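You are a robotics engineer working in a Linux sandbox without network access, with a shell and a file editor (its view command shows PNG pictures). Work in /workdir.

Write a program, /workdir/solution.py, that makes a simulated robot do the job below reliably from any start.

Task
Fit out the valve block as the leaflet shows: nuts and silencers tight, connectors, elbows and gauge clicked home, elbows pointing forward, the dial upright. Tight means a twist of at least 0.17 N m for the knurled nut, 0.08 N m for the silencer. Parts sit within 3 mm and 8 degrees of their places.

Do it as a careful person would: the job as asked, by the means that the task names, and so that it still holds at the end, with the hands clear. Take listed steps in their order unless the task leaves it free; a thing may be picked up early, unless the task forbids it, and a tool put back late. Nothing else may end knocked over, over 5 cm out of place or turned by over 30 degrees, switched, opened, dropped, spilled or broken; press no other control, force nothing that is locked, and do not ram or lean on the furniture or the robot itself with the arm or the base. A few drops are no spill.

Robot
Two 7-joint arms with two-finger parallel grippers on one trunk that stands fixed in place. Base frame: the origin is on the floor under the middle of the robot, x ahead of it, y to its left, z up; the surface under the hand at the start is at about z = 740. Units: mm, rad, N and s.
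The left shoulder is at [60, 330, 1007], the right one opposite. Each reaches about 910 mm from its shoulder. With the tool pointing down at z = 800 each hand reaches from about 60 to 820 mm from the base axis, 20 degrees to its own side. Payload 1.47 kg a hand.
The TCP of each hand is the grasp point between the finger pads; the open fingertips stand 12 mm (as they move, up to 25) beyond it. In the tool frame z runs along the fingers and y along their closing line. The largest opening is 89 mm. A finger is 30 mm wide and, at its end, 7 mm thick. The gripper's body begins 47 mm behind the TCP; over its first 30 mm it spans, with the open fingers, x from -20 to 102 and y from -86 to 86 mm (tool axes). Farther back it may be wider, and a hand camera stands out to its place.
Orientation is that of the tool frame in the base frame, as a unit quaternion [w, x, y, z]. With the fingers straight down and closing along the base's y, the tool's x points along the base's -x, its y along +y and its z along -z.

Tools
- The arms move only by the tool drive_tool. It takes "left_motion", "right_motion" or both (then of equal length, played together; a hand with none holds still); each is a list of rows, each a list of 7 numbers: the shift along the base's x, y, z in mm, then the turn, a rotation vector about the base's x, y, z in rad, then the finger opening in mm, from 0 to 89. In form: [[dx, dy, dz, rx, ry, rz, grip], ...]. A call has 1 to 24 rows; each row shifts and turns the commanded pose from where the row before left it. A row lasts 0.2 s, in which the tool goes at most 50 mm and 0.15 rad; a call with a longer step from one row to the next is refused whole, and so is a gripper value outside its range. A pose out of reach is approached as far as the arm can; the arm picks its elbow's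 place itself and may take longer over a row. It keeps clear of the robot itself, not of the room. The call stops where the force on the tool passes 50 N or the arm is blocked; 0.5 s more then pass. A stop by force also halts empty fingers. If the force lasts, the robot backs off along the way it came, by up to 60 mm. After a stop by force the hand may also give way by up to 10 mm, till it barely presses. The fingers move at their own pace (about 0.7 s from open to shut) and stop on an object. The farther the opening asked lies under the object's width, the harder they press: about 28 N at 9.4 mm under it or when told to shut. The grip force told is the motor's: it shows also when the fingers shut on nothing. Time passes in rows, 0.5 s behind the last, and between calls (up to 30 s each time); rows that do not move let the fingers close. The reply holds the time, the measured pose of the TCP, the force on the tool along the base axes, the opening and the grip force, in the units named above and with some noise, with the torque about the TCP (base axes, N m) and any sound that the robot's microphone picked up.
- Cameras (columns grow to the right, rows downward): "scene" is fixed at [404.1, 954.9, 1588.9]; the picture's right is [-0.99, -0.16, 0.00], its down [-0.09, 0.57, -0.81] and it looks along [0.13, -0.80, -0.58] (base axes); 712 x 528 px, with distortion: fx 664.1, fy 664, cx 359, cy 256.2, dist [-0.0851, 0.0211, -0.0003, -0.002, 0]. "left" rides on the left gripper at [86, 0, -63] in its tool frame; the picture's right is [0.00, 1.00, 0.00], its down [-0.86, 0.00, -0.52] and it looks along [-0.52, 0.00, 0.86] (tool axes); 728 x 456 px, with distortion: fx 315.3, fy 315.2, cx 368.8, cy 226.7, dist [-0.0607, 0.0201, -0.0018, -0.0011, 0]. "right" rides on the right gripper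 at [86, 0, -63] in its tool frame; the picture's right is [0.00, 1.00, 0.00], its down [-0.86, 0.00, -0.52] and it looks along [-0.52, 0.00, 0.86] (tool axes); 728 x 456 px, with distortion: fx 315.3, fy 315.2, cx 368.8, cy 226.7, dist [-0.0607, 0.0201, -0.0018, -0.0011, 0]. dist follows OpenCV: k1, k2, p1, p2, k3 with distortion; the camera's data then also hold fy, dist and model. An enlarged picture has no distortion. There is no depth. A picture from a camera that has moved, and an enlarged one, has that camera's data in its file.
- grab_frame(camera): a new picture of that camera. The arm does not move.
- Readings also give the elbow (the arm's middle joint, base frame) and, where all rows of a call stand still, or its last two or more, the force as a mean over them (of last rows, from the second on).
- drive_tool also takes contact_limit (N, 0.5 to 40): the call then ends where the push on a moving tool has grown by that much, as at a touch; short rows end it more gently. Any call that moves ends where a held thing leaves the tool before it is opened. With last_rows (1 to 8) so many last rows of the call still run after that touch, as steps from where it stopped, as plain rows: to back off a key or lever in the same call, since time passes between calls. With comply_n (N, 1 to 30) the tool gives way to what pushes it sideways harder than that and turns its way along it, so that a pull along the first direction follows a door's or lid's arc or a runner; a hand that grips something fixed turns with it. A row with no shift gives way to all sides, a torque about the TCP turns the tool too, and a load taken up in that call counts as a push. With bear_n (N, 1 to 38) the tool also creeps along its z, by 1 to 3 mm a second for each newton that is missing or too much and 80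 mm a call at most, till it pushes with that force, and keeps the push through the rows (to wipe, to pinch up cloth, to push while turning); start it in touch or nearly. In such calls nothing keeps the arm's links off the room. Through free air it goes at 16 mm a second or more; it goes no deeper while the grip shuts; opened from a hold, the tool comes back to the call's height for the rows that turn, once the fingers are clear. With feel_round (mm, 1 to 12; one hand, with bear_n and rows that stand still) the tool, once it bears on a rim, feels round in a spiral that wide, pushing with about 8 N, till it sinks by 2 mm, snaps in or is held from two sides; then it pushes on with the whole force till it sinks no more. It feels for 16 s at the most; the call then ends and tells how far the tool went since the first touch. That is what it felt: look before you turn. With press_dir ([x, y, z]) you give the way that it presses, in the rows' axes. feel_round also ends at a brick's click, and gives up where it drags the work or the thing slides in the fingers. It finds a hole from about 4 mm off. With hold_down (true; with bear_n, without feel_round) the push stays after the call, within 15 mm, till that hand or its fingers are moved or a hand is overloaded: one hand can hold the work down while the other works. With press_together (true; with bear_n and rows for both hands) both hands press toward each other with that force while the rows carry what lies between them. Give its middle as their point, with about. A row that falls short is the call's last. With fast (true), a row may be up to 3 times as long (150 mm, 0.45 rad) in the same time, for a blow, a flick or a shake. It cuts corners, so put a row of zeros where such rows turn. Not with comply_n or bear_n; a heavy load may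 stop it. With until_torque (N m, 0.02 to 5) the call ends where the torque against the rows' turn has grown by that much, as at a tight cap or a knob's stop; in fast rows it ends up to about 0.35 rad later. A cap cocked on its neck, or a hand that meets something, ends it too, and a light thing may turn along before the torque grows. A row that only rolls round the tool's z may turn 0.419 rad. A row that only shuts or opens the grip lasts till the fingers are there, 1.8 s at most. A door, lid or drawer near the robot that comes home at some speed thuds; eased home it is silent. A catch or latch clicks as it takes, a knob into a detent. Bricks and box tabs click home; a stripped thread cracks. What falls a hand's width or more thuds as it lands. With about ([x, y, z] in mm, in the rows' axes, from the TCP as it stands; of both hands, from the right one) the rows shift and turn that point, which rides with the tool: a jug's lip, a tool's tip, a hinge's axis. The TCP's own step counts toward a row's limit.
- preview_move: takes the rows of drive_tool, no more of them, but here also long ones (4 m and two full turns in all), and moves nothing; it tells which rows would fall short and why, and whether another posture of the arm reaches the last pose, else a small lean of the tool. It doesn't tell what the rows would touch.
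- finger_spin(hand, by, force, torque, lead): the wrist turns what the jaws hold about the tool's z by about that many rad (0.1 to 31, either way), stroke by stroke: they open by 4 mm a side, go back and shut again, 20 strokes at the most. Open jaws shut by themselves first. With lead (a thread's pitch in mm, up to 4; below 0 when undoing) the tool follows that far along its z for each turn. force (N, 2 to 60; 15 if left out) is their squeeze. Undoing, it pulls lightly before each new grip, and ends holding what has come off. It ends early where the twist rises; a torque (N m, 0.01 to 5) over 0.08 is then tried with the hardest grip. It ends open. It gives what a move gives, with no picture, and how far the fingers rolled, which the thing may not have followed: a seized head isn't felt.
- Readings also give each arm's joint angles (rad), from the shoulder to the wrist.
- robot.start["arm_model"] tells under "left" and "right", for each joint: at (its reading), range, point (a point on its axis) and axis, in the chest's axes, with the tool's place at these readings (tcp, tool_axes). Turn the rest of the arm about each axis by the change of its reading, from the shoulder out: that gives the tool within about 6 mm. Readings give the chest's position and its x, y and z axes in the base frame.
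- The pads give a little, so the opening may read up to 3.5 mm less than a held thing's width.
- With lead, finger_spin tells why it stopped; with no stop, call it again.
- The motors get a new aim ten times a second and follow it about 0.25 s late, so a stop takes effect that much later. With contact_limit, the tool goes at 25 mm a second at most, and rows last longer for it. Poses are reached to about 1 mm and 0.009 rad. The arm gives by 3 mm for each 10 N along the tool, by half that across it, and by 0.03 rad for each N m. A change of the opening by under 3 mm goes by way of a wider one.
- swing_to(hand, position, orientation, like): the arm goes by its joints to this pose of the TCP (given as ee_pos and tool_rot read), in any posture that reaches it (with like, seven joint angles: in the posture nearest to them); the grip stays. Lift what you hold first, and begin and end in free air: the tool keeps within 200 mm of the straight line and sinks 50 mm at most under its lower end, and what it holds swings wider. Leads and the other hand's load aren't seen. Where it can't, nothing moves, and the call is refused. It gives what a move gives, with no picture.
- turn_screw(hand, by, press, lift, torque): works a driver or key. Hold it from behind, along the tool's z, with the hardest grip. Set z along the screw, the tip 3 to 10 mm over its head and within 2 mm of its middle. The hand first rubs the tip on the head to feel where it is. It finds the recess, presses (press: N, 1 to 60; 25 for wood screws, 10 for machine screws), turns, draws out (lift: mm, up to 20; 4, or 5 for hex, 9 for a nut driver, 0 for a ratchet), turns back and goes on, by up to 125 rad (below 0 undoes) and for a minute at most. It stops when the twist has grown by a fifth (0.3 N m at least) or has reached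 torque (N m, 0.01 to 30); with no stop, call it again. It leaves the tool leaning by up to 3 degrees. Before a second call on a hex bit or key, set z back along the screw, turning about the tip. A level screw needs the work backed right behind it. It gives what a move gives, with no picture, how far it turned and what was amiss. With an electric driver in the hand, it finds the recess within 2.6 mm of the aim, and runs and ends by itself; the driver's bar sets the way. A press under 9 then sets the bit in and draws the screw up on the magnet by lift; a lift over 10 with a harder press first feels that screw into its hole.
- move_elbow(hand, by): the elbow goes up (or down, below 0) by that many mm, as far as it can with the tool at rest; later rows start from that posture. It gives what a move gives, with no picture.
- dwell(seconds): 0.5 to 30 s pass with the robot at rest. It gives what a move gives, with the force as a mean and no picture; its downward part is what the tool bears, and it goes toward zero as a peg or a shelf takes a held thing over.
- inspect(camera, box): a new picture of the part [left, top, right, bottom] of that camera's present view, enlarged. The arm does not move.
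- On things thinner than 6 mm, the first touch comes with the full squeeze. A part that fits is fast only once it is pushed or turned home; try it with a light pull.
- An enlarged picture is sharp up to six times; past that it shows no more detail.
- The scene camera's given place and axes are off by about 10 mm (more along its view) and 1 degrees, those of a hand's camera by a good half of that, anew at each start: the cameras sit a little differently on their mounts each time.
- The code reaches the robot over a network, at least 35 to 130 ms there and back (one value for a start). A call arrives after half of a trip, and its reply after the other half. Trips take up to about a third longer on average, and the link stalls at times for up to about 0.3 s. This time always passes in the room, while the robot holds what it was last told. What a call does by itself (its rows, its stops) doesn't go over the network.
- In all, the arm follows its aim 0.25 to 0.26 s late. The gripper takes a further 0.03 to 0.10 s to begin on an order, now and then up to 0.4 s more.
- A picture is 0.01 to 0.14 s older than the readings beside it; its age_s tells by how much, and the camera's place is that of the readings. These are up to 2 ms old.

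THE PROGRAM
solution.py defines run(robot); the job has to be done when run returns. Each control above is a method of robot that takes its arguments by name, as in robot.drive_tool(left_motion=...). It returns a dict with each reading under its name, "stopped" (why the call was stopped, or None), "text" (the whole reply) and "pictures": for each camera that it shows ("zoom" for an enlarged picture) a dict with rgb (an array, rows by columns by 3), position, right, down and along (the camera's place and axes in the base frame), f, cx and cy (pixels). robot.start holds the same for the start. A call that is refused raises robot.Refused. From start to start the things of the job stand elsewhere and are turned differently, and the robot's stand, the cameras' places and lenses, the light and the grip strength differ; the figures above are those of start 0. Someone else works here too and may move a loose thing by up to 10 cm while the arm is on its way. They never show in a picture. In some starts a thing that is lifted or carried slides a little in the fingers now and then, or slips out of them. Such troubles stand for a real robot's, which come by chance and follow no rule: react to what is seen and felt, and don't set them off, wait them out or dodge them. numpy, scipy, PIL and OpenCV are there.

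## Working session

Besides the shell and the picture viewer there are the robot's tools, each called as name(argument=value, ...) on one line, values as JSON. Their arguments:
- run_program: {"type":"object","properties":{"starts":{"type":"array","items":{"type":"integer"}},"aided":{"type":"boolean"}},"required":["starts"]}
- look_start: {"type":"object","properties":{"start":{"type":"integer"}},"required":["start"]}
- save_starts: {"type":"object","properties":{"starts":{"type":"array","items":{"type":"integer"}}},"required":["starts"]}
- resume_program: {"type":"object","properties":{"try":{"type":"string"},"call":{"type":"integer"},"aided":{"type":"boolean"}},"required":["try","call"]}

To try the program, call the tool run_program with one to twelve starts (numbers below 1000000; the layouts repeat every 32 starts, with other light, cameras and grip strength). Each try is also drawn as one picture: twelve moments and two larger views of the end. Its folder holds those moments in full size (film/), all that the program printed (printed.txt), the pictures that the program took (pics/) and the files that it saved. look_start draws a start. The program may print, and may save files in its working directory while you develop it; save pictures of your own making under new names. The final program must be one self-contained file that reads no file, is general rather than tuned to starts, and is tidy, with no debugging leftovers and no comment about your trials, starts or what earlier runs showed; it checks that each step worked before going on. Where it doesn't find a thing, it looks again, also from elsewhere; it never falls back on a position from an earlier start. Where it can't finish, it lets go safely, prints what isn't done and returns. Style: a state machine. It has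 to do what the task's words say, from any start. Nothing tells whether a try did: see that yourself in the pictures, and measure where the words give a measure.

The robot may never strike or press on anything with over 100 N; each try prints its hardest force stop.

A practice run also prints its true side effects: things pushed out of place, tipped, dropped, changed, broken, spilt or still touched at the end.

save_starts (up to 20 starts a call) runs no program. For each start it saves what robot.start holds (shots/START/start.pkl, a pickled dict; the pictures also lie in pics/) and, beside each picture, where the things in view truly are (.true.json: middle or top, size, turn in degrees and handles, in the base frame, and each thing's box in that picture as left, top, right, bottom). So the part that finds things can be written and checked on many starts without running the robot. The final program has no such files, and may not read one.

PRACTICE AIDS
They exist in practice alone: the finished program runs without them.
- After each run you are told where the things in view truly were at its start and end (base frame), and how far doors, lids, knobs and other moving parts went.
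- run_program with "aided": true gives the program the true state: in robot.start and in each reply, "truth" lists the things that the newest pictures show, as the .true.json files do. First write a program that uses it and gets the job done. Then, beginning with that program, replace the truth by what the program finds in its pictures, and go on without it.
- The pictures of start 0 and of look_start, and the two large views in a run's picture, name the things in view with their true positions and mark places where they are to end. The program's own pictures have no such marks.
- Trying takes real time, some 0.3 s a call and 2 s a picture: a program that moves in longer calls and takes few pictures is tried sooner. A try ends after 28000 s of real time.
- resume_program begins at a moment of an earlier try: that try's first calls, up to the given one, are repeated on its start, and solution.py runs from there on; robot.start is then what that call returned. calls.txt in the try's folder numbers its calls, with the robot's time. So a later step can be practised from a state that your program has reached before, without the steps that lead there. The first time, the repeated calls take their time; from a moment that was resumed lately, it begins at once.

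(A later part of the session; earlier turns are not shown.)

run_program(starts=[112,85,95,79,106,64,66,68,69,70,71,75])

```text
start 112: the program ran to its end; ended at 1909 s after 870 calls; force stops 0; side effects: none; picture: runs/041_start112/film.png
truly, at the start (base frame, mm): solenoid coil middle [387.0, -80.0, 757.0], turned -109.0 degrees; solenoid coil middle [423.0, 328.0, 757.0], turned 14.0 degrees; solenoid coil middle [259.0, 176.0, 757.0], turned 102.0 degrees; solenoid coil middle [594.0, 55.0, 757.0], turned 169.0 degrees; knurled nut middle [413.0, -369.0, 750.0], turned 35.0 degrees; coil connector middle [389.0, -454.0, 754.0], turned 83.0 degrees; blue elbow middle [251.0, -172.0, 747.0], turned -159.0 degrees; knurled nut middle [534.0, -120.0, 746.0], turned 4.0 degrees; coil connector middle [341.0, -387.0, 758.0], turned -124.0 degrees; red elbow middle [255.0, 99.0, 747.0], turned -161.0 degrees; knurled nut middle [256.0, -96.0, 746.0], turned -41.0 degrees; coil connector middle [253.0, -271.0, 754.0], turned -123.0 degrees; blue elbow middle [599.0, -226.0, 747.0], turned -41.0 degrees; knurled nut middle [554.0, -14.0, 746.0], turned -70.0 degrees; coil connector middle [388.0, -240.0, 754.0], turned 3.0 degrees; red elbow middle [262.0, -36.0, 747.0], turned 46.0 degrees
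truly, at the end (base frame, mm): solenoid coil middle [484.0, -171.0, 787.0], turned -90.0 degrees; solenoid coil middle [484.0, -9.0, 787.0], turned -90.0 degrees; solenoid coil middle [485.0, -63.0, 787.0], turned -90.0 degrees; solenoid coil middle [484.0, -117.0, 787.0], turned -90.0 degrees; knurled nut middle [498.0, -171.0, 810.0], turned 54.0 degrees; coil connector middle [467.0, -171.0, 797.0], turned -180.0 degrees; blue elbow middle [428.0, -9.0, 778.0], turned -90.0 degrees; knurled nut middle [498.0, -63.0, 810.0], turned 11.0 degrees; coil connector middle [467.0, -117.0, 797.0], turned -1.0 degrees; red elbow middle [428.0, -63.0, 778.0], turned -90.0 degrees; knurled nut middle [498.0, -117.0, 810.0], turned -63.0 degrees; coil connector middle [469.0, -63.0, 797.0], turned -90.0 degrees; blue elbow middle [428.0, -117.0, 778.0], turned -90.0 degrees; knurled nut middle [498.0, -9.0, 810.0], turned -93.0 degrees; coil connector middle [467.0, -9.0, 797.0], turned 0.0 degrees; red elbow middle [428.0, -171.0, 778.0], turned -89.0 degrees

start 85: the program ran to its end; ended at 1876 s after 815 calls; force stops 0; side effects: none; picture: runs/041_start85/film.png
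truly, at the start (base frame, mm): solenoid coil middle [568.0, 38.0, 757.0], turned 170.0 degrees; solenoid coil middle [359.0, 205.0, 761.0], turned 176.0 degrees; solenoid coil middle [249.0, 37.0, 757.0], turned 13.0 degrees; solenoid coil middle [473.0, 304.0, 757.0], turned 85.0 degrees; knurled nut middle [640.0, -351.0, 746.0], turned -18.0 degrees; coil connector middle [231.0, -425.0, 754.0], turned 147.0 degrees; blue elbow middle [451.0, 78.0, 747.0], turned 173.0 degrees; knurled nut middle [362.0, -100.0, 746.0], turned 163.0 degrees; coil connector middle [388.0, -309.0, 758.0], turned 141.0 degrees; red elbow middle [317.0, -356.0, 752.0], turned -160.0 degrees; knurled nut middle [457.0, -455.0, 746.0], turned 110.0 degrees; coil connector middle [257.0, -309.0, 754.0], turned -172.0 degrees; blue elbow middle [562.0, 143.0, 754.0], turned 6.0 degrees; knurled nut middle [590.0, -78.0, 746.0], turned -96.0 degrees; coil connector middle [539.0, -91.0, 754.0], turned 50.0 degrees; red elbow middle [355.0, -456.0, 747.0], turned 126.0 degrees
truly, at the end (base frame, mm): solenoid coil middle [485.0, -171.0, 787.0], turned -89.0 degrees; solenoid coil middle [485.0, -63.0, 787.0], turned -90.0 degrees; solenoid coil middle [484.0, -117.0, 787.0], turned -90.0 degrees; solenoid coil middle [485.0, -9.0, 787.0], turned -90.0 degrees; knurled nut middle [498.0, -117.0, 810.0], turned 9.0 degrees; coil connector middle [469.0, -171.0, 797.0], turned -180.0 degrees; blue elbow middle [428.0, -117.0, 778.0], turned -90.0 degrees; knurled nut middle [498.0, -63.0, 810.0], turned 153.0 degrees; coil connector middle [469.0, -63.0, 797.0], turned -180.0 degrees; red elbow middle [428.0, -63.0, 778.0], turned -91.0 degrees; knurled nut middle [498.0, -171.0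, 810.0], turned 116.0 degrees; coil connector middle [468.0, -117.0, 797.0], turned -180.0 degrees; blue elbow middle [428.0, -9.0, 778.0], turned -90.0 degrees; knurled nut middle [498.0, -9.0, 810.0], turned -111.0 degrees; coil connector middle [468.0, -9.0, 797.0], turned 89.0 degrees; red elbow middle [428.0, -171.0, 779.0], turned -90.0 degrees

start 95: the program ran to its end; ended at 1960 s after 925 calls; force stops 0; side effects: none; picture: runs/041_start95/film.png
truly, at the start (base frame, mm): solenoid coil middle [480.0, -130.0, 757.0], turned -5.0 degrees; solenoid coil middle [656.0, 231.0, 757.0], turned -80.0 degrees; solenoid coil middle [693.0, -155.0, 757.0], turned 144.0 degrees; solenoid coil middle [695.0, -77.0, 757.0], turned 111.0 degrees; knurled nut middle [481.0, -207.0, 746.0], turned 143.0 degrees; coil connector middle [495.0, -456.0, 754.0], turned 7.0 degrees; blue elbow middle [335.0, -254.0, 747.0], turned -107.0 degrees; knurled nut middle [432.0, -466.0, 746.0], turned -172.0 degrees; coil connector middle [552.0, -263.0, 757.0], turned 134.0 degrees; red elbow middle [545.0, 128.0, 751.0], turned -119.0 degrees; knurled nut middle [448.0, -369.0, 750.0], turned -54.0 degrees; coil connector middle [449.0, -323.0, 758.0], turned 14.0 degrees; blue elbow middle [400.0, -319.0, 750.0], turned -60.0 degrees; knurled nut middle [639.0, -262.0, 746.0], turned 87.0 degrees; coil connector middle [356.0, -395.0, 754.0], turned 83.0 degrees; red elbow middle [695.0, -274.0, 747.0], turned 30.0 degrees
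truly, at the end (base frame, mm): solenoid coil middle [585.0, -116.0, 787.0], turned -90.0 degrees; solenoid coil middle [585.0, -8.0, 787.0], turned -89.0 degrees; solenoid coil middle [585.0, -170.0, 787.0], turned -90.0 degrees; solenoid coil middle [585.0, -62.0, 787.0], turned -90.0 degrees; knurled nut middle [598.0, -9.0, 810.0], turned 147.0 degrees; coil connector middle [568.0, -170.0, 797.0], turned -1.0 degrees; blue elbow middle [528.0, -9.0, 778.0], turned -90.0 degrees; knurled nut middle [598.0, -171.0, 810.0], turned -140.0 degrees; coil connector middle [568.0, -9.0, 797.0], turned -179.0 degrees; red elbow middle [528.0, -63.0, 778.0], turned -90.0 degrees; knurled nut middle [598.0, -117.0, 810.0], turned -5.0 degrees; coil connector middle [569.0, -62.0, 797.0], turned 0.0 degrees; blue elbow middle [528.0, -117.0, 778.0], turned -90.0 degrees; knurled nut middle [598.0, -63.0, 810.0], turned 87.0 degrees; coil connector middle [568.0, -116.0, 797.0], turned 90.0 degrees; red elbow middle [528.0, -171.0, 778.0], turned -90.0 degrees

start 79: the program ran to its end; ended at 2028 s after 879 calls; force stops 0; side effects: none; picture: runs/041_start79/film.png
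truly, at the start (base frame, mm): solenoid coil middle [579.0, 309.0, 757.0], turned -81.0 degrees; solenoid coil middle [356.0, 117.0, 757.0], turned -166.0 degrees; solenoid coil middle [639.0, 49.0, 757.0], turned -11.0 degrees; solenoid coil middle [346.0, -3.0, 757.0], turned 31.0 degrees; knurled nut middle [334.0, -348.0, 746.0], turned -69.0 degrees; coil connector middle [371.0, -443.0, 754.0], turned 20.0 degrees; blue elbow middle [335.0, -80.0, 747.0], turned -135.0 degrees; knurled nut middle [662.0, -190.0, 746.0], turned -63.0 degrees; coil connector middle [583.0, -468.0, 754.0], turned -17.0 degrees; red elbow middle [498.0, -353.0, 751.0], turned 168.0 degrees; knurled nut middle [644.0, -453.0, 746.0], turned -20.0 degrees; coil connector middle [730.0, -307.0, 754.0], turned -119.0 degrees; blue elbow middle [498.0, 4.0, 747.0], turned -106.0 degrees; knurled nut middle [425.0, -367.0, 750.0], turned -129.0 degrees; coil connector middle [351.0, -295.0, 754.0], turned -160.0 degrees; red elbow middle [462.0, -152.0, 747.0], turned 9.0 degrees
truly, at the end (base frame, mm): solenoid coil middle [585.0, -8.0, 787.0], turned -90.0 degrees; solenoid coil middle [585.0, -63.0, 787.0], turned -90.0 degrees; solenoid coil middle [584.0, -116.0, 787.0], turned -90.0 degrees; solenoid coil middle [585.0, -170.0, 787.0], turned -90.0 degrees; knurled nut middle [598.0, -63.0, 810.0], turned -64.0 degrees; coil connector middle [567.0, -116.0, 797.0], turned 90.0 degrees; blue elbow middle [528.0, -117.0, 778.0], turned -90.0 degrees; knurled nut middle [598.0, -9.0, 810.0], turned -61.0 degrees; coil connector middle [569.0, -170.0, 797.0], turned 0.0 degrees; red elbow middle [528.0, -171.0, 778.0], turned -90.0 degrees; knurled nut middle [598.0, -171.0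, 810.0], turned -22.0 degrees; coil connector middle [568.0, -63.0, 797.0], turned -90.0 degrees; blue elbow middle [528.0, -9.0, 778.0], turned -90.0 degrees; knurled nut middle [598.0, -117.0, 810.0], turned -124.0 degrees; coil connector middle [569.0, -9.0, 797.0], turned -180.0 degrees; red elbow middle [528.0, -63.0, 778.0], turned -90.0 degrees

start 106: the program ran to its end; ended at 2191 s after 1039 calls; force stops 0; side effects: none; picture: runs/041_start106/film.png
truly, at the start (base frame, mm): solenoid coil middle [424.0, 132.0, 757.0], turned -93.0 degrees; solenoid coil middle [731.0, 19.0, 757.0], turned 15.0 degrees; solenoid coil middle [778.0, 190.0, 757.0], turned -86.0 degrees; solenoid coil middle [563.0, 194.0, 761.0], turned 161.0 degrees; knurled nut middle [378.0, -191.0, 746.0], turned 59.0 degrees; coil connector middle [557.0, -442.0, 754.0], turned 53.0 degrees; blue elbow middle [644.0, 80.0, 748.0], turned -169.0 degrees; knurled nut middle [734.0, -143.0, 746.0], turned -73.0 degrees; coil connector middle [743.0, -292.0, 754.0], turned 104.0 degrees; red elbow middle [449.0, -399.0, 757.0], turned 163.0 degrees; knurled nut middle [404.0, -52.0, 746.0], turned 34.0 degrees; coil connector middle [695.0, -222.0, 754.0], turned 173.0 degrees; blue elbow middle [380.0, 58.0, 747.0], turned -179.0 degrees; knurled nut middle [642.0, -440.0, 746.0], turned 82.0 degrees; coil connector middle [736.0, -54.0, 754.0], turned 20.0 degrees; red elbow middle [529.0, -88.0, 747.0], turned -141.0 degrees
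truly, at the end (base frame, mm): solenoid coil middle [635.0, -117.0, 787.0], turned -90.0 degrees; solenoid coil middle [635.0, -171.0, 787.0], turned -91.0 degrees; solenoid coil middle [634.0, -9.0, 787.0], turned -90.0 degrees; solenoid coil middle [634.0, -63.0, 787.0], turned -91.0 degrees; knurled nut middle [648.0, -63.0, 810.0], turned 40.0 degrees; coil connector middle [619.0, -171.0, 797.0], turned 89.0 degrees; blue elbow middle [578.0, -117.0, 778.0], turned -90.0 degrees; knurled nut middle [648.0, -9.0, 810.0], turned -97.0 degrees; coil connector middle [619.0, -117.0, 797.0], turned 0.0 degrees; red elbow middle [578.0, -171.0, 778.0], turned -90.0 degrees; knurled nut middle [648.0, -171.0, 810.0], turned -7.0 degrees; coil connector middle [617.0, -63.0, 797.0], turned -1.0 degrees; blue elbow middle [578.0, -9.0, 778.0], turned -90.0 degrees; knurled nut middle [648.0, -117.0, 810.0], turned 71.0 degrees; coil connector middle [617.0, -9.0, 797.0], turned 0.0 degrees; red elbow middle [578.0, -63.0, 778.0], turned -90.0 degrees
the coil at y = -27: the part does not lie as it did
the coil at y = -27: the part is not where it was
the coil at y = -81: the left arm was stopped in row 21 (left hand): the held thing left the tool; the commanded pose is now the measured one
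the coil at y = -81: the left arm was stopped in row 21 (left hand): the held thing left the tool; the commanded pose is now the measured one
the connector at y = 27: the part is not where it was

start 64: the program ran to its end; ended at 1949 s after 903 calls; force stops 0; side effects: none; picture: runs/041_start64/film.png
truly, at the start (base frame, mm): solenoid coil middle [550.0, 242.0, 757.0], turned 46.0 degrees; solenoid coil middle [751.0, -59.0, 757.0], turned -166.0 degrees; solenoid coil middle [550.0, 77.0, 761.0], turned 97.0 degrees; solenoid coil middle [586.0, 0.0, 757.0], turned 10.0 degrees; knurled nut middle [594.0, -444.0, 750.0], turned -141.0 degrees; coil connector middle [596.0, -253.0, 754.0], turned 47.0 degrees; blue elbow middle [447.0, 88.0, 747.0], turned -148.0 degrees; knurled nut middle [451.0, -414.0, 746.0], turned 151.0 degrees; coil connector middle [513.0, -441.0, 758.0], turned -109.0 degrees; red elbow middle [457.0, -313.0, 747.0], turned -25.0 degrees; knurled nut middle [754.0, -493.0, 746.0], turned -137.0 degrees; coil connector middle [830.0, -419.0, 754.0], turned 65.0 degrees; blue elbow middle [734.0, 88.0, 754.0], turned 0.0 degrees; knurled nut middle [615.0, -508.0, 746.0], turned -115.0 degrees; coil connector middle [484.0, -505.0, 754.0], turned -135.0 degrees; red elbow middle [451.0, -259.0, 747.0], turned -93.0 degrees
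truly, at the end (base frame, mm): solenoid coil middle [685.0, -58.0, 787.0], turned -90.0 degrees; solenoid coil middle [685.0, -220.0, 787.0], turned -90.0 degrees; solenoid coil middle [685.0, -113.0, 787.0], turned -90.0 degrees; solenoid coil middle [685.0, -167.0, 787.0], turned -90.0 degrees; knurled nut middle [698.0, -113.0, 810.0], turned -121.0 degrees; coil connector middle [669.0, -58.0, 797.0], turned 89.0 degrees; blue elbow middle [628.0, -59.0, 778.0], turned -90.0 degrees; knurled nut middle [698.0, -59.0, 810.0], turned 160.0 degrees; coil connector middle [668.0, -167.0, 797.0], turned -90.0 degrees; red elbow middle [628.0, -221.0, 778.0], turned -90.0 degrees; knurled nut middle [698.0, -167.0, 810.0], turned -107.0 degrees; coil connector middle [669.0, -113.0, 797.0], turned 90.0 degrees; blue elbow middle [628.0, -167.0, 778.0], turned -90.0 degrees; knurled nut middle [698.0, -221.0, 810.0], turned -124.0 degrees; coil connector middle [669.0, -220.0, 797.0], turned -90.0 degrees; red elbow middle [628.0, -113.0, 778.0], turned -90.0 degrees

start 66: the program ran to its end; ended at 2016 s after 897 calls; force stops 0; side effects: none; picture: runs/041_start66/film.png
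truly, at the start (base frame, mm): solenoid coil middle [451.0, 295.0, 757.0], turned -52.0 degrees; solenoid coil middle [575.0, 15.0, 757.0], turned 61.0 degrees; solenoid coil middle [681.0, 168.0, 757.0], turned 9.0 degrees; solenoid coil middle [250.0, 138.0, 757.0], turned -65.0 degrees; knurled nut middle [595.0, -290.0, 746.0], turned -83.0 degrees; coil connector middle [572.0, -332.0, 754.0], turned 82.0 degrees; blue elbow middle [243.0, -100.0, 747.0], turned 54.0 degrees; knurled nut middle [397.0, -74.0, 746.0], turned -56.0 degrees; coil connector middle [485.0, -363.0, 758.0], turned -96.0 degrees; red elbow middle [560.0, -87.0, 747.0], turned -22.0 degrees; knurled nut middle [386.0, -142.0, 746.0], turned 108.0 degrees; coil connector middle [353.0, -339.0, 758.0], turned -23.0 degrees; blue elbow middle [386.0, 150.0, 751.0], turned -61.0 degrees; knurled nut middle [242.0, -190.0, 746.0], turned 125.0 degrees; coil connector middle [543.0, -150.0, 754.0], turned 85.0 degrees; red elbow middle [402.0, -456.0, 750.0], turned 76.0 degrees
truly, at the end (base frame, mm): solenoid coil middle [485.0, -9.0, 787.0], turned -91.0 degrees; solenoid coil middle [485.0, -170.0, 787.0], turned -90.0 degrees; solenoid coil middle [485.0, -63.0, 787.0], turned -90.0 degrees; solenoid coil middle [485.0, -117.0, 787.0], turned -90.0 degrees; knurled nut middle [498.0, -171.0, 810.0], turned -92.0 degrees; coil connector middle [469.0, -63.0, 797.0], turned 90.0 degrees; blue elbow middle [428.0, -117.0, 778.0], turned -90.0 degrees; knurled nut middle [498.0, -9.0, 810.0], turned -63.0 degrees; coil connector middle [469.0, -170.0, 797.0], turned -90.0 degrees; red elbow middle [428.0, -63.0, 778.0], turned -90.0 degrees; knurled nut middle [498.0, -63.0, 810.0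], turned 101.0 degrees; coil connector middle [468.0, -117.0, 797.0], turned 0.0 degrees; blue elbow middle [428.0, -9.0, 778.0], turned -90.0 degrees; knurled nut middle [498.0, -117.0, 810.0], turned 131.0 degrees; coil connector middle [468.0, -9.0, 797.0], turned -91.0 degrees; red elbow middle [428.0, -171.0, 778.0], turned -90.0 degrees
the nut at y = -27: the part does not lie as it did
the nut at y = -27: the part is not where it was
the red elbow at y = -81: the part is not where it was

start 68: the program ran to its end; ended at 1895 s after 836 calls; force stops 0; side effects: none; picture: runs/041_start68/film.png
truly, at the start (base frame, mm): solenoid coil middle [450.0, 10.0, 757.0], turned -10.0 degrees; solenoid coil middle [600.0, -54.0, 757.0], turned 161.0 degrees; solenoid coil middle [675.0, 191.0, 757.0], turned -74.0 degrees; solenoid coil middle [600.0, 230.0, 757.0], turned 180.0 degrees; knurled nut middle [469.0, -424.0, 746.0], turned 167.0 degrees; coil connector middle [721.0, -352.0, 754.0], turned -165.0 degrees; blue elbow middle [555.0, 108.0, 751.0], turned -110.0 degrees; knurled nut middle [600.0, -294.0, 746.0], turned -99.0 degrees; coil connector middle [528.0, -459.0, 758.0], turned 112.0 degrees; red elbow middle [767.0, -98.0, 747.0], turned 42.0 degrees; knurled nut middle [577.0, -156.0, 746.0], turned 143.0 degrees; coil connector middle [696.0, -543.0, 754.0], turned -7.0 degrees; blue elbow middle [784.0, -206.0, 747.0], turned -58.0 degrees; knurled nut middle [424.0, -362.0, 746.0], turned 177.0 degrees; coil connector middle [461.0, -540.0, 754.0], turned -121.0 degrees; red elbow middle [575.0, -232.0, 747.0], turned 82.0 degrees
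truly, at the end (base frame, mm): solenoid coil middle [685.0, -217.0, 787.0], turned -90.0 degrees; solenoid coil middle [684.0, -271.0, 787.0], turned -90.0 degrees; solenoid coil middle [684.0, -163.0, 787.0], turned -91.0 degrees; solenoid coil middle [684.0, -109.0, 787.0], turned -91.0 degrees; knurled nut middle [698.0, -271.0, 810.0], turned -171.0 degrees; coil connector middle [668.0, -109.0, 797.0], turned 89.0 degrees; blue elbow middle [628.0, -109.0, 778.0], turned -90.0 degrees; knurled nut middle [698.0, -163.0, 810.0], turned -96.0 degrees; coil connector middle [668.0, -163.0, 797.0], turned 180.0 degrees; red elbow middle [628.0, -163.0, 778.0], turned -90.0 degrees; knurled nut middle [698.0, -109.0, 810.0], turned 128.0 degrees; coil connector middle [667.0, -271.0, 797.0], turned -1.0 degrees; blue elbow middle [628.0, -217.0, 778.0], turned -90.0 degrees; knurled nut middle [698.0, -217.0, 810.0], turned 177.0 degrees; coil connector middle [669.0, -217.0, 797.0], turned -91.0 degrees; red elbow middle [628.0, -271.0, 778.0], turned -90.0 degrees

start 69: the program ran to its end; ended at 2014 s after 958 calls; force stops 0; side effects: none; picture: runs/041_start69/film.png
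truly, at the start (base frame, mm): solenoid coil middle [577.0, 200.0, 761.0], turned -123.0 degrees; solenoid coil middle [471.0, 307.0, 757.0], turned -94.0 degrees; solenoid coil middle [383.0, -50.0, 757.0], turned 169.0 degrees; solenoid coil middle [378.0, 148.0, 757.0], turned -15.0 degrees; knurled nut middle [777.0, -438.0, 746.0], turned 119.0 degrees; coil connector middle [537.0, -186.0, 754.0], turned -19.0 degrees; blue elbow middle [589.0, -264.0, 747.0], turned -132.0 degrees; knurled nut middle [523.0, 7.0, 746.0], turned 167.0 degrees; coil connector middle [401.0, -336.0, 754.0], turned 39.0 degrees; red elbow middle [490.0, 217.0, 751.0], turned -108.0 degrees; knurled nut middle [677.0, -313.0, 750.0], turned -156.0 degrees; coil connector middle [438.0, -448.0, 754.0], turned -175.0 degrees; blue elbow middle [581.0, -318.0, 751.0], turned 123.0 degrees; knurled nut middle [574.0, -460.0, 746.0], turned -157.0 degrees; coil connector middle [398.0, -200.0, 754.0], turned 27.0 degrees; red elbow middle [714.0, 96.0, 747.0], turned -26.0 degrees
truly, at the end (base frame, mm): solenoid coil middle [635.0, -63.0, 787.0], turned -90.0 degrees; solenoid coil middle [635.0, -9.0, 787.0], turned -90.0 degrees; solenoid coil middle [635.0, -171.0, 787.0], turned -90.0 degrees; solenoid coil middle [635.0, -117.0, 787.0], turned -90.0 degrees; knurled nut middle [648.0, -117.0, 810.0], turned 119.0 degrees; coil connector middle [618.0, -9.0, 797.0], turned 0.0 degrees; blue elbow middle [578.0, -9.0, 778.0], turned -90.0 degrees; knurled nut middle [648.0, -9.0, 810.0], turned 163.0 degrees; coil connector middle [619.0, -117.0, 797.0], turned 90.0 degrees; red elbow middle [578.0, -63.0, 778.0], turned -90.0 degrees; knurled nut middle [648.0, -63.0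, 810.0], turned -157.0 degrees; coil connector middle [618.0, -171.0, 797.0], turned 180.0 degrees; blue elbow middle [578.0, -117.0, 778.0], turned -90.0 degrees; knurled nut middle [648.0, -171.0, 810.0], turned -140.0 degrees; coil connector middle [618.0, -63.0, 797.0], turned 0.0 degrees; red elbow middle [578.0, -171.0, 779.0], turned -90.0 degrees
the nut at y = -81: the part does not lie as it did
the nut at y = -81: the part is not where it was

start 70: the program ran to its end; ended at 1821 s after 821 calls; force stops 0; side effects: none; picture: runs/041_start70/film.png
truly, at the start (base frame, mm): solenoid coil middle [522.0, 258.0, 757.0], turned 28.0 degrees; solenoid coil middle [471.0, 168.0, 761.0], turned 86.0 degrees; solenoid coil middle [375.0, 225.0, 757.0], turned 154.0 degrees; solenoid coil middle [429.0, -122.0, 757.0], turned 35.0 degrees; knurled nut middle [598.0, -136.0, 746.0], turned -18.0 degrees; coil connector middle [600.0, -269.0, 754.0], turned 105.0 degrees; blue elbow middle [620.0, -35.0, 747.0], turned -12.0 degrees; knurled nut middle [303.0, -413.0, 746.0], turned 21.0 degrees; coil connector middle [321.0, -309.0, 754.0], turned 92.0 degrees; red elbow middle [302.0, -151.0, 747.0], turned -101.0 degrees; knurled nut middle [551.0, -503.0, 746.0], turned 80.0 degrees; coil connector middle [287.0, -350.0, 754.0], turned 102.0 degrees; blue elbow middle [550.0, 149.0, 751.0], turned 66.0 degrees; knurled nut middle [638.0, -403.0, 746.0], turned 88.0 degrees; coil connector middle [439.0, -298.0, 754.0], turned 16.0 degrees; red elbow middle [295.0, -249.0, 747.0], turned -28.0 degrees
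truly, at the end (base frame, mm): solenoid coil middle [534.0, -59.0, 787.0], turned -90.0 degrees; solenoid coil middle [535.0, -167.0, 787.0], turned -90.0 degrees; solenoid coil middle [535.0, -113.0, 787.0], turned -90.0 degrees; solenoid coil middle [535.0, -221.0, 787.0], turned -90.0 degrees; knurled nut middle [548.0, -59.0, 810.0], turned -20.0 degrees; coil connector middle [518.0, -59.0, 797.0], turned -90.0 degrees; blue elbow middle [478.0, -167.0, 778.0], turned -90.0 degrees; knurled nut middle [548.0, -167.0, 810.0], turned 41.0 degrees; coil connector middle [519.0, -167.0, 797.0], turned 89.0 degrees; red elbow middle [478.0, -113.0, 778.0], turned -90.0 degrees; knurled nut middle [548.0, -221.0, 810.0], turned 86.0 degrees; coil connector middle [519.0, -221.0, 797.0], turned 90.0 degrees; blue elbow middle [478.0, -59.0, 778.0], turned -90.0 degrees; knurled nut middle [548.0, -113.0, 810.0], turned 104.0 degrees; coil connector middle [518.0, -113.0, 797.0], turned 0.0 degrees; red elbow middle [478.0, -221.0, 779.0], turned -90.0 degrees

start 71: the program ran to its end; ended at 1975 s after 861 calls; force stops 0; side effects: none; picture: runs/041_start71/film.png
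truly, at the start (base frame, mm): solenoid coil middle [546.0, -150.0, 757.0], turned 152.0 degrees; solenoid coil middle [388.0, -3.0, 757.0], turned 45.0 degrees; solenoid coil middle [415.0, 68.0, 757.0], turned -109.0 degrees; solenoid coil middle [498.0, 186.0, 757.0], turned -100.0 degrees; knurled nut middle [763.0, -234.0, 746.0], turned -1.0 degrees; coil connector middle [397.0, -514.0, 754.0], turned 162.0 degrees; blue elbow middle [660.0, -20.0, 757.0], turned 51.0 degrees; knurled nut middle [720.0, -403.0, 746.0], turned 29.0 degrees; coil connector middle [720.0, -561.0, 754.0], turned 179.0 degrees; red elbow middle [731.0, -24.0, 747.0], turned -95.0 degrees; knurled nut middle [478.0, -563.0, 746.0], turned 43.0 degrees; coil connector middle [551.0, -281.0, 754.0], turned 94.0 degrees; blue elbow middle [534.0, -58.0, 747.0], turned 147.0 degrees; knurled nut middle [733.0, -186.0, 746.0], turned -10.0 degrees; coil connector middle [611.0, -554.0, 754.0], turned -71.0 degrees; red elbow middle [549.0, -530.0, 751.0], turned 110.0 degrees
truly, at the end (base frame, mm): solenoid coil middle [635.0, -270.0, 787.0], turned -89.0 degrees; solenoid coil middle [635.0, -216.0, 787.0], turned -90.0 degrees; solenoid coil middle [634.0, -162.0, 787.0], turned -90.0 degrees; solenoid coil middle [635.0, -109.0, 787.0], turned -90.0 degrees; knurled nut middle [648.0, -163.0, 810.0], turned 56.0 degrees; coil connector middle [618.0, -162.0, 797.0], turned -180.0 degrees; blue elbow middle [578.0, -109.0, 778.0], turned -90.0 degrees; knurled nut middle [648.0, -217.0, 810.0], turned 33.0 degrees; coil connector middle [619.0, -271.0, 797.0], turned -178.0 degrees; red elbow middle [578.0, -163.0, 778.0], turned -90.0 degrees; knurled nut middle [648.0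, -271.0, 810.0], turned 72.0 degrees; coil connector middle [619.0, -109.0, 797.0], turned 90.0 degrees; blue elbow middle [578.0, -217.0, 778.0], turned -90.0 degrees; knurled nut middle [648.0, -109.0, 810.0], turned -13.0 degrees; coil connector middle [618.0, -216.0, 797.0], turned -90.0 degrees; red elbow middle [578.0, -271.0, 778.0], turned -90.0 degrees

start 75: the program ran to its end; ended at 1929 s after 848 calls; force stops 0; side effects: none; picture: runs/041_start75/film.png
truly, at the start (base frame, mm): solenoid coil middle [703.0, 173.0, 757.0], turned 101.0 degrees; solenoid coil middle [484.0, 39.0, 757.0], turned -93.0 degrees; solenoid coil middle [588.0, 272.0, 757.0], turned -85.0 degrees; solenoid coil middle [688.0, 67.0, 757.0], turned -31.0 degrees; knurled nut middle [354.0, -197.0, 746.0], turned -118.0 degrees; coil connector middle [720.0, -347.0, 754.0], turned -145.0 degrees; blue elbow middle [655.0, -2.0, 747.0], turned -165.0 degrees; knurled nut middle [719.0, -256.0, 746.0], turned 33.0 degrees; coil connector middle [339.0, -262.0, 754.0], turned -176.0 degrees; red elbow middle [364.0, 70.0, 747.0], turned -29.0 degrees; knurled nut middle [485.0, -343.0, 750.0], turned -64.0 degrees; coil connector middle [699.0, -142.0, 754.0], turned -73.0 degrees; blue elbow middle [403.0, -294.0, 757.0], turned -7.0 degrees; knurled nut middle [448.0, -468.0, 746.0], turned -180.0 degrees; coil connector middle [660.0, -70.0, 754.0], turned -143.0 degrees; red elbow middle [502.0, -453.0, 747.0], turned 174.0 degrees
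truly, at the end (base frame, mm): solenoid coil middle [585.0, -171.0, 787.0], turned -90.0 degrees; solenoid coil middle [585.0, -117.0, 787.0], turned -90.0 degrees; solenoid coil middle [585.0, -9.0, 787.0], turned -90.0 degrees; solenoid coil middle [584.0, -63.0, 787.0], turned -90.0 degrees; knurled nut middle [598.0, -9.0, 810.0], turned -139.0 degrees; coil connector middle [569.0, -171.0, 797.0], turned -90.0 degrees; blue elbow middle [528.0, -9.0, 778.0], turned -90.0 degrees; knurled nut middle [598.0, -63.0, 810.0], turned 87.0 degrees; coil connector middle [569.0, -117.0, 797.0], turned 180.0 degrees; red elbow middle [528.0, -63.0, 778.0], turned -90.0 degrees; knurled nut middle [598.0, -117.0, 810.0], turned -48.0 degrees; coil connector middle [567.0, -63.0, 797.0], turned 0.0 degrees; blue elbow middle [528.0, -117.0, 778.0], turned -90.0 degrees; knurled nut middle [598.0, -171.0, 810.0], turned -140.0 degrees; coil connector middle [568.0, -9.0, 797.0], turned 0.0 degrees; red elbow middle [528.0, -171.0, 778.0], turned -91.0 degrees
the coil at y = -81: the part is not where it was
the coil at y = -81: the part is not where it was
```

```bash
cd /workdir && cmp solution.py tmp/final_v4.py && echo same; python3 tmp/chk.py 041_start112 041_start85 041_start95 041_start79 041_start106 041_start64; cp tmp/m.png tmp/m1.png; python3 tmp/chk.py 041_start66 041_start68 041_start69 041_start70 041_start71 041_start75; cp tmp/m.png tmp/m2.png
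```

```text
same
041_start112 sil 0.1mm(z+0.1) 0.0deg s0.87 sil 0.2mm(z+0.2) 0.0deg s0.72 gau 0.3mm(z+0.2) 0.9deg s0.98 | worst of all 19: 0.9mm 1.1deg support 0.70
041_start85 sil 0.2mm(z+0.2) 0.0deg s0.88 sil 0.1mm(z+0.0) 0.0deg s0.69 gau 0.3mm(z+0.3) 1.1deg s0.98 | worst of all 19: 1.8mm 1.2deg support 0.69
041_start95 sil 0.2mm(z+0.2) 0.0deg s0.86 sil 0.1mm(z-0.0) 0.0deg s0.84 gau 0.3mm(z+0.3) 0.5deg s0.98 | worst of all 19: 0.8mm 1.2deg support 0.73
041_start79 sil 0.2mm(z+0.2) 0.0deg s0.87 sil 0.1mm(z-0.1) 0.0deg s0.87 gau 0.4mm(z+0.3) 0.5deg s1.00 | worst of all 19: 0.9mm 1.0deg support 0.80
041_start106 sil 0.2mm(z+0.2) 0.0deg s0.80 sil 0.2mm(z-0.1) 0.0deg s0.86 gau 0.3mm(z+0.3) 1.5deg s0.98 | worst of all 19: 0.9mm 1.5deg support 0.80
041_start64 sil 0.1mm(z+0.1) 0.0deg s0.86 sil 0.1mm(z-0.1) 0.0deg s0.85 gau 0.2mm(z+0.2) 0.9deg s0.98 | worst of all 19: 0.9mm 1.5deg support 0.82
041_start66 sil 0.2mm(z+0.2) 0.0deg s0.83 sil 0.2mm(z-0.1) 0.0deg s0.85 gau 0.5mm(z+0.4) 0.4deg s0.98 | worst of all 19: 1.1mm 1.3deg support 0.68
041_start68 sil 0.2mm(z+0.2) 0.0deg s0.84 sil 0.2mm(z-0.2) 0.0deg s0.84 gau 0.4mm(z+0.4) 0.9deg s0.98 | worst of all 19: 0.9mm 1.5deg support 0.81
041_start69 sil 0.1mm(z+0.1) 0.0deg s0.83 sil 0.1mm(z-0.1) 0.0deg s0.83 gau 0.3mm(z+0.2) 1.2deg s0.99 | worst of all 19: 1.8mm 1.2deg support 0.81
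041_start70 sil 0.2mm(z+0.1) 0.0deg s0.88 sil 0.1mm(z-0.1) 0.0deg s0.83 gau 0.2mm(z+0.2) 0.1deg s0.99 | worst of all 19: 1.7mm 1.1deg support 0.82
041_start71 sil 0.2mm(z+0.2) 0.0deg s0.85 sil 0.2mm(z-0.1) 0.0deg s0.83 gau 0.3mm(z+0.3) 0.3deg s0.98 | worst of all 19: 1.0mm 1.5deg support 0.76
041_start75 sil 0.1mm(z+0.1) 0.0deg s0.82 sil 0.2mm(z-0.1) 0.0deg s0.82 gau 0.4mm(z+0.3) 0.8deg s0.98 | worst of all 19: 1.1mm 1.7deg support 0.80
```

View /workdir/tmp/m1.png

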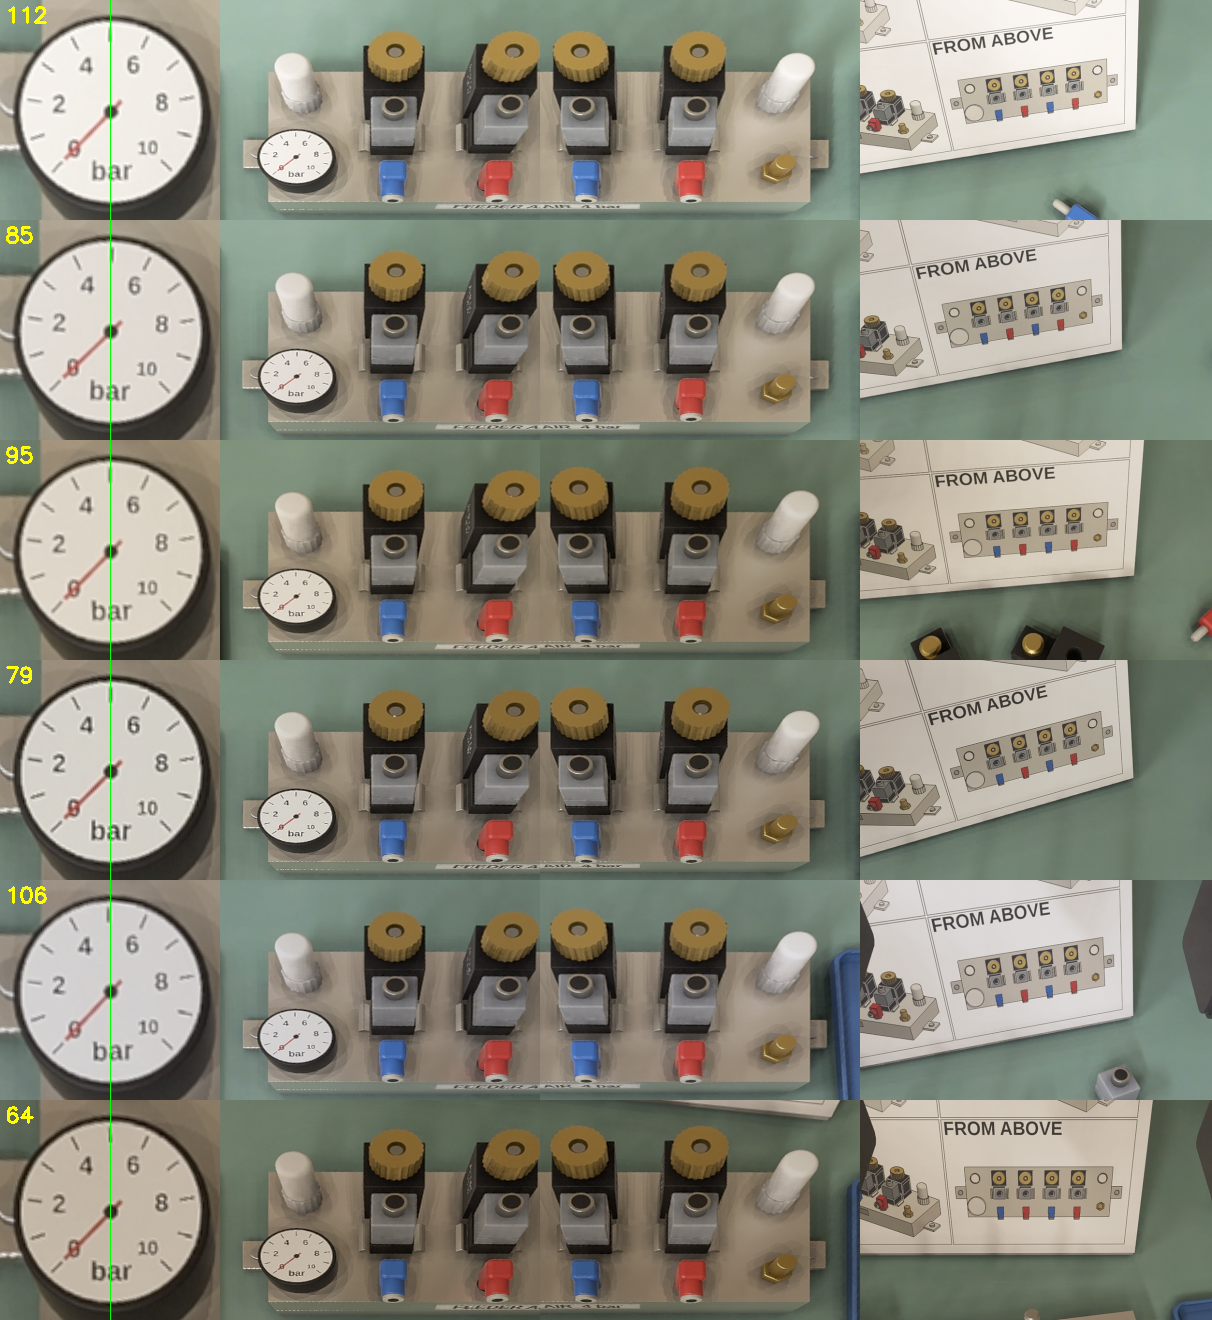

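View /workdir/tmp/m2.png

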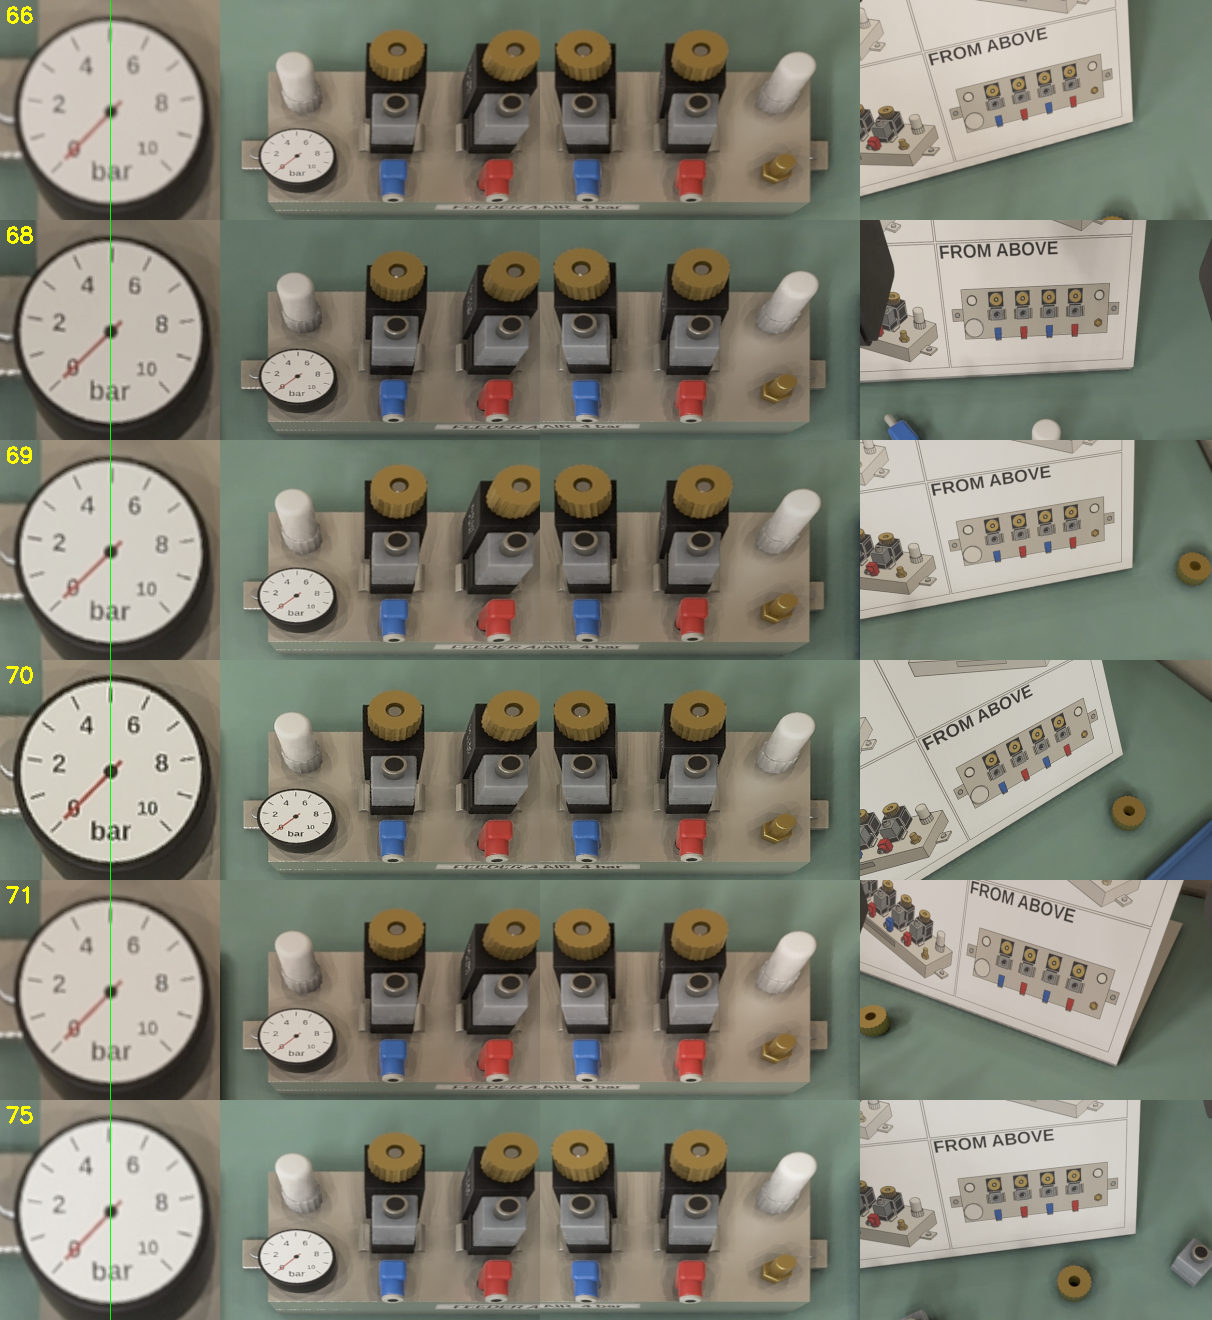

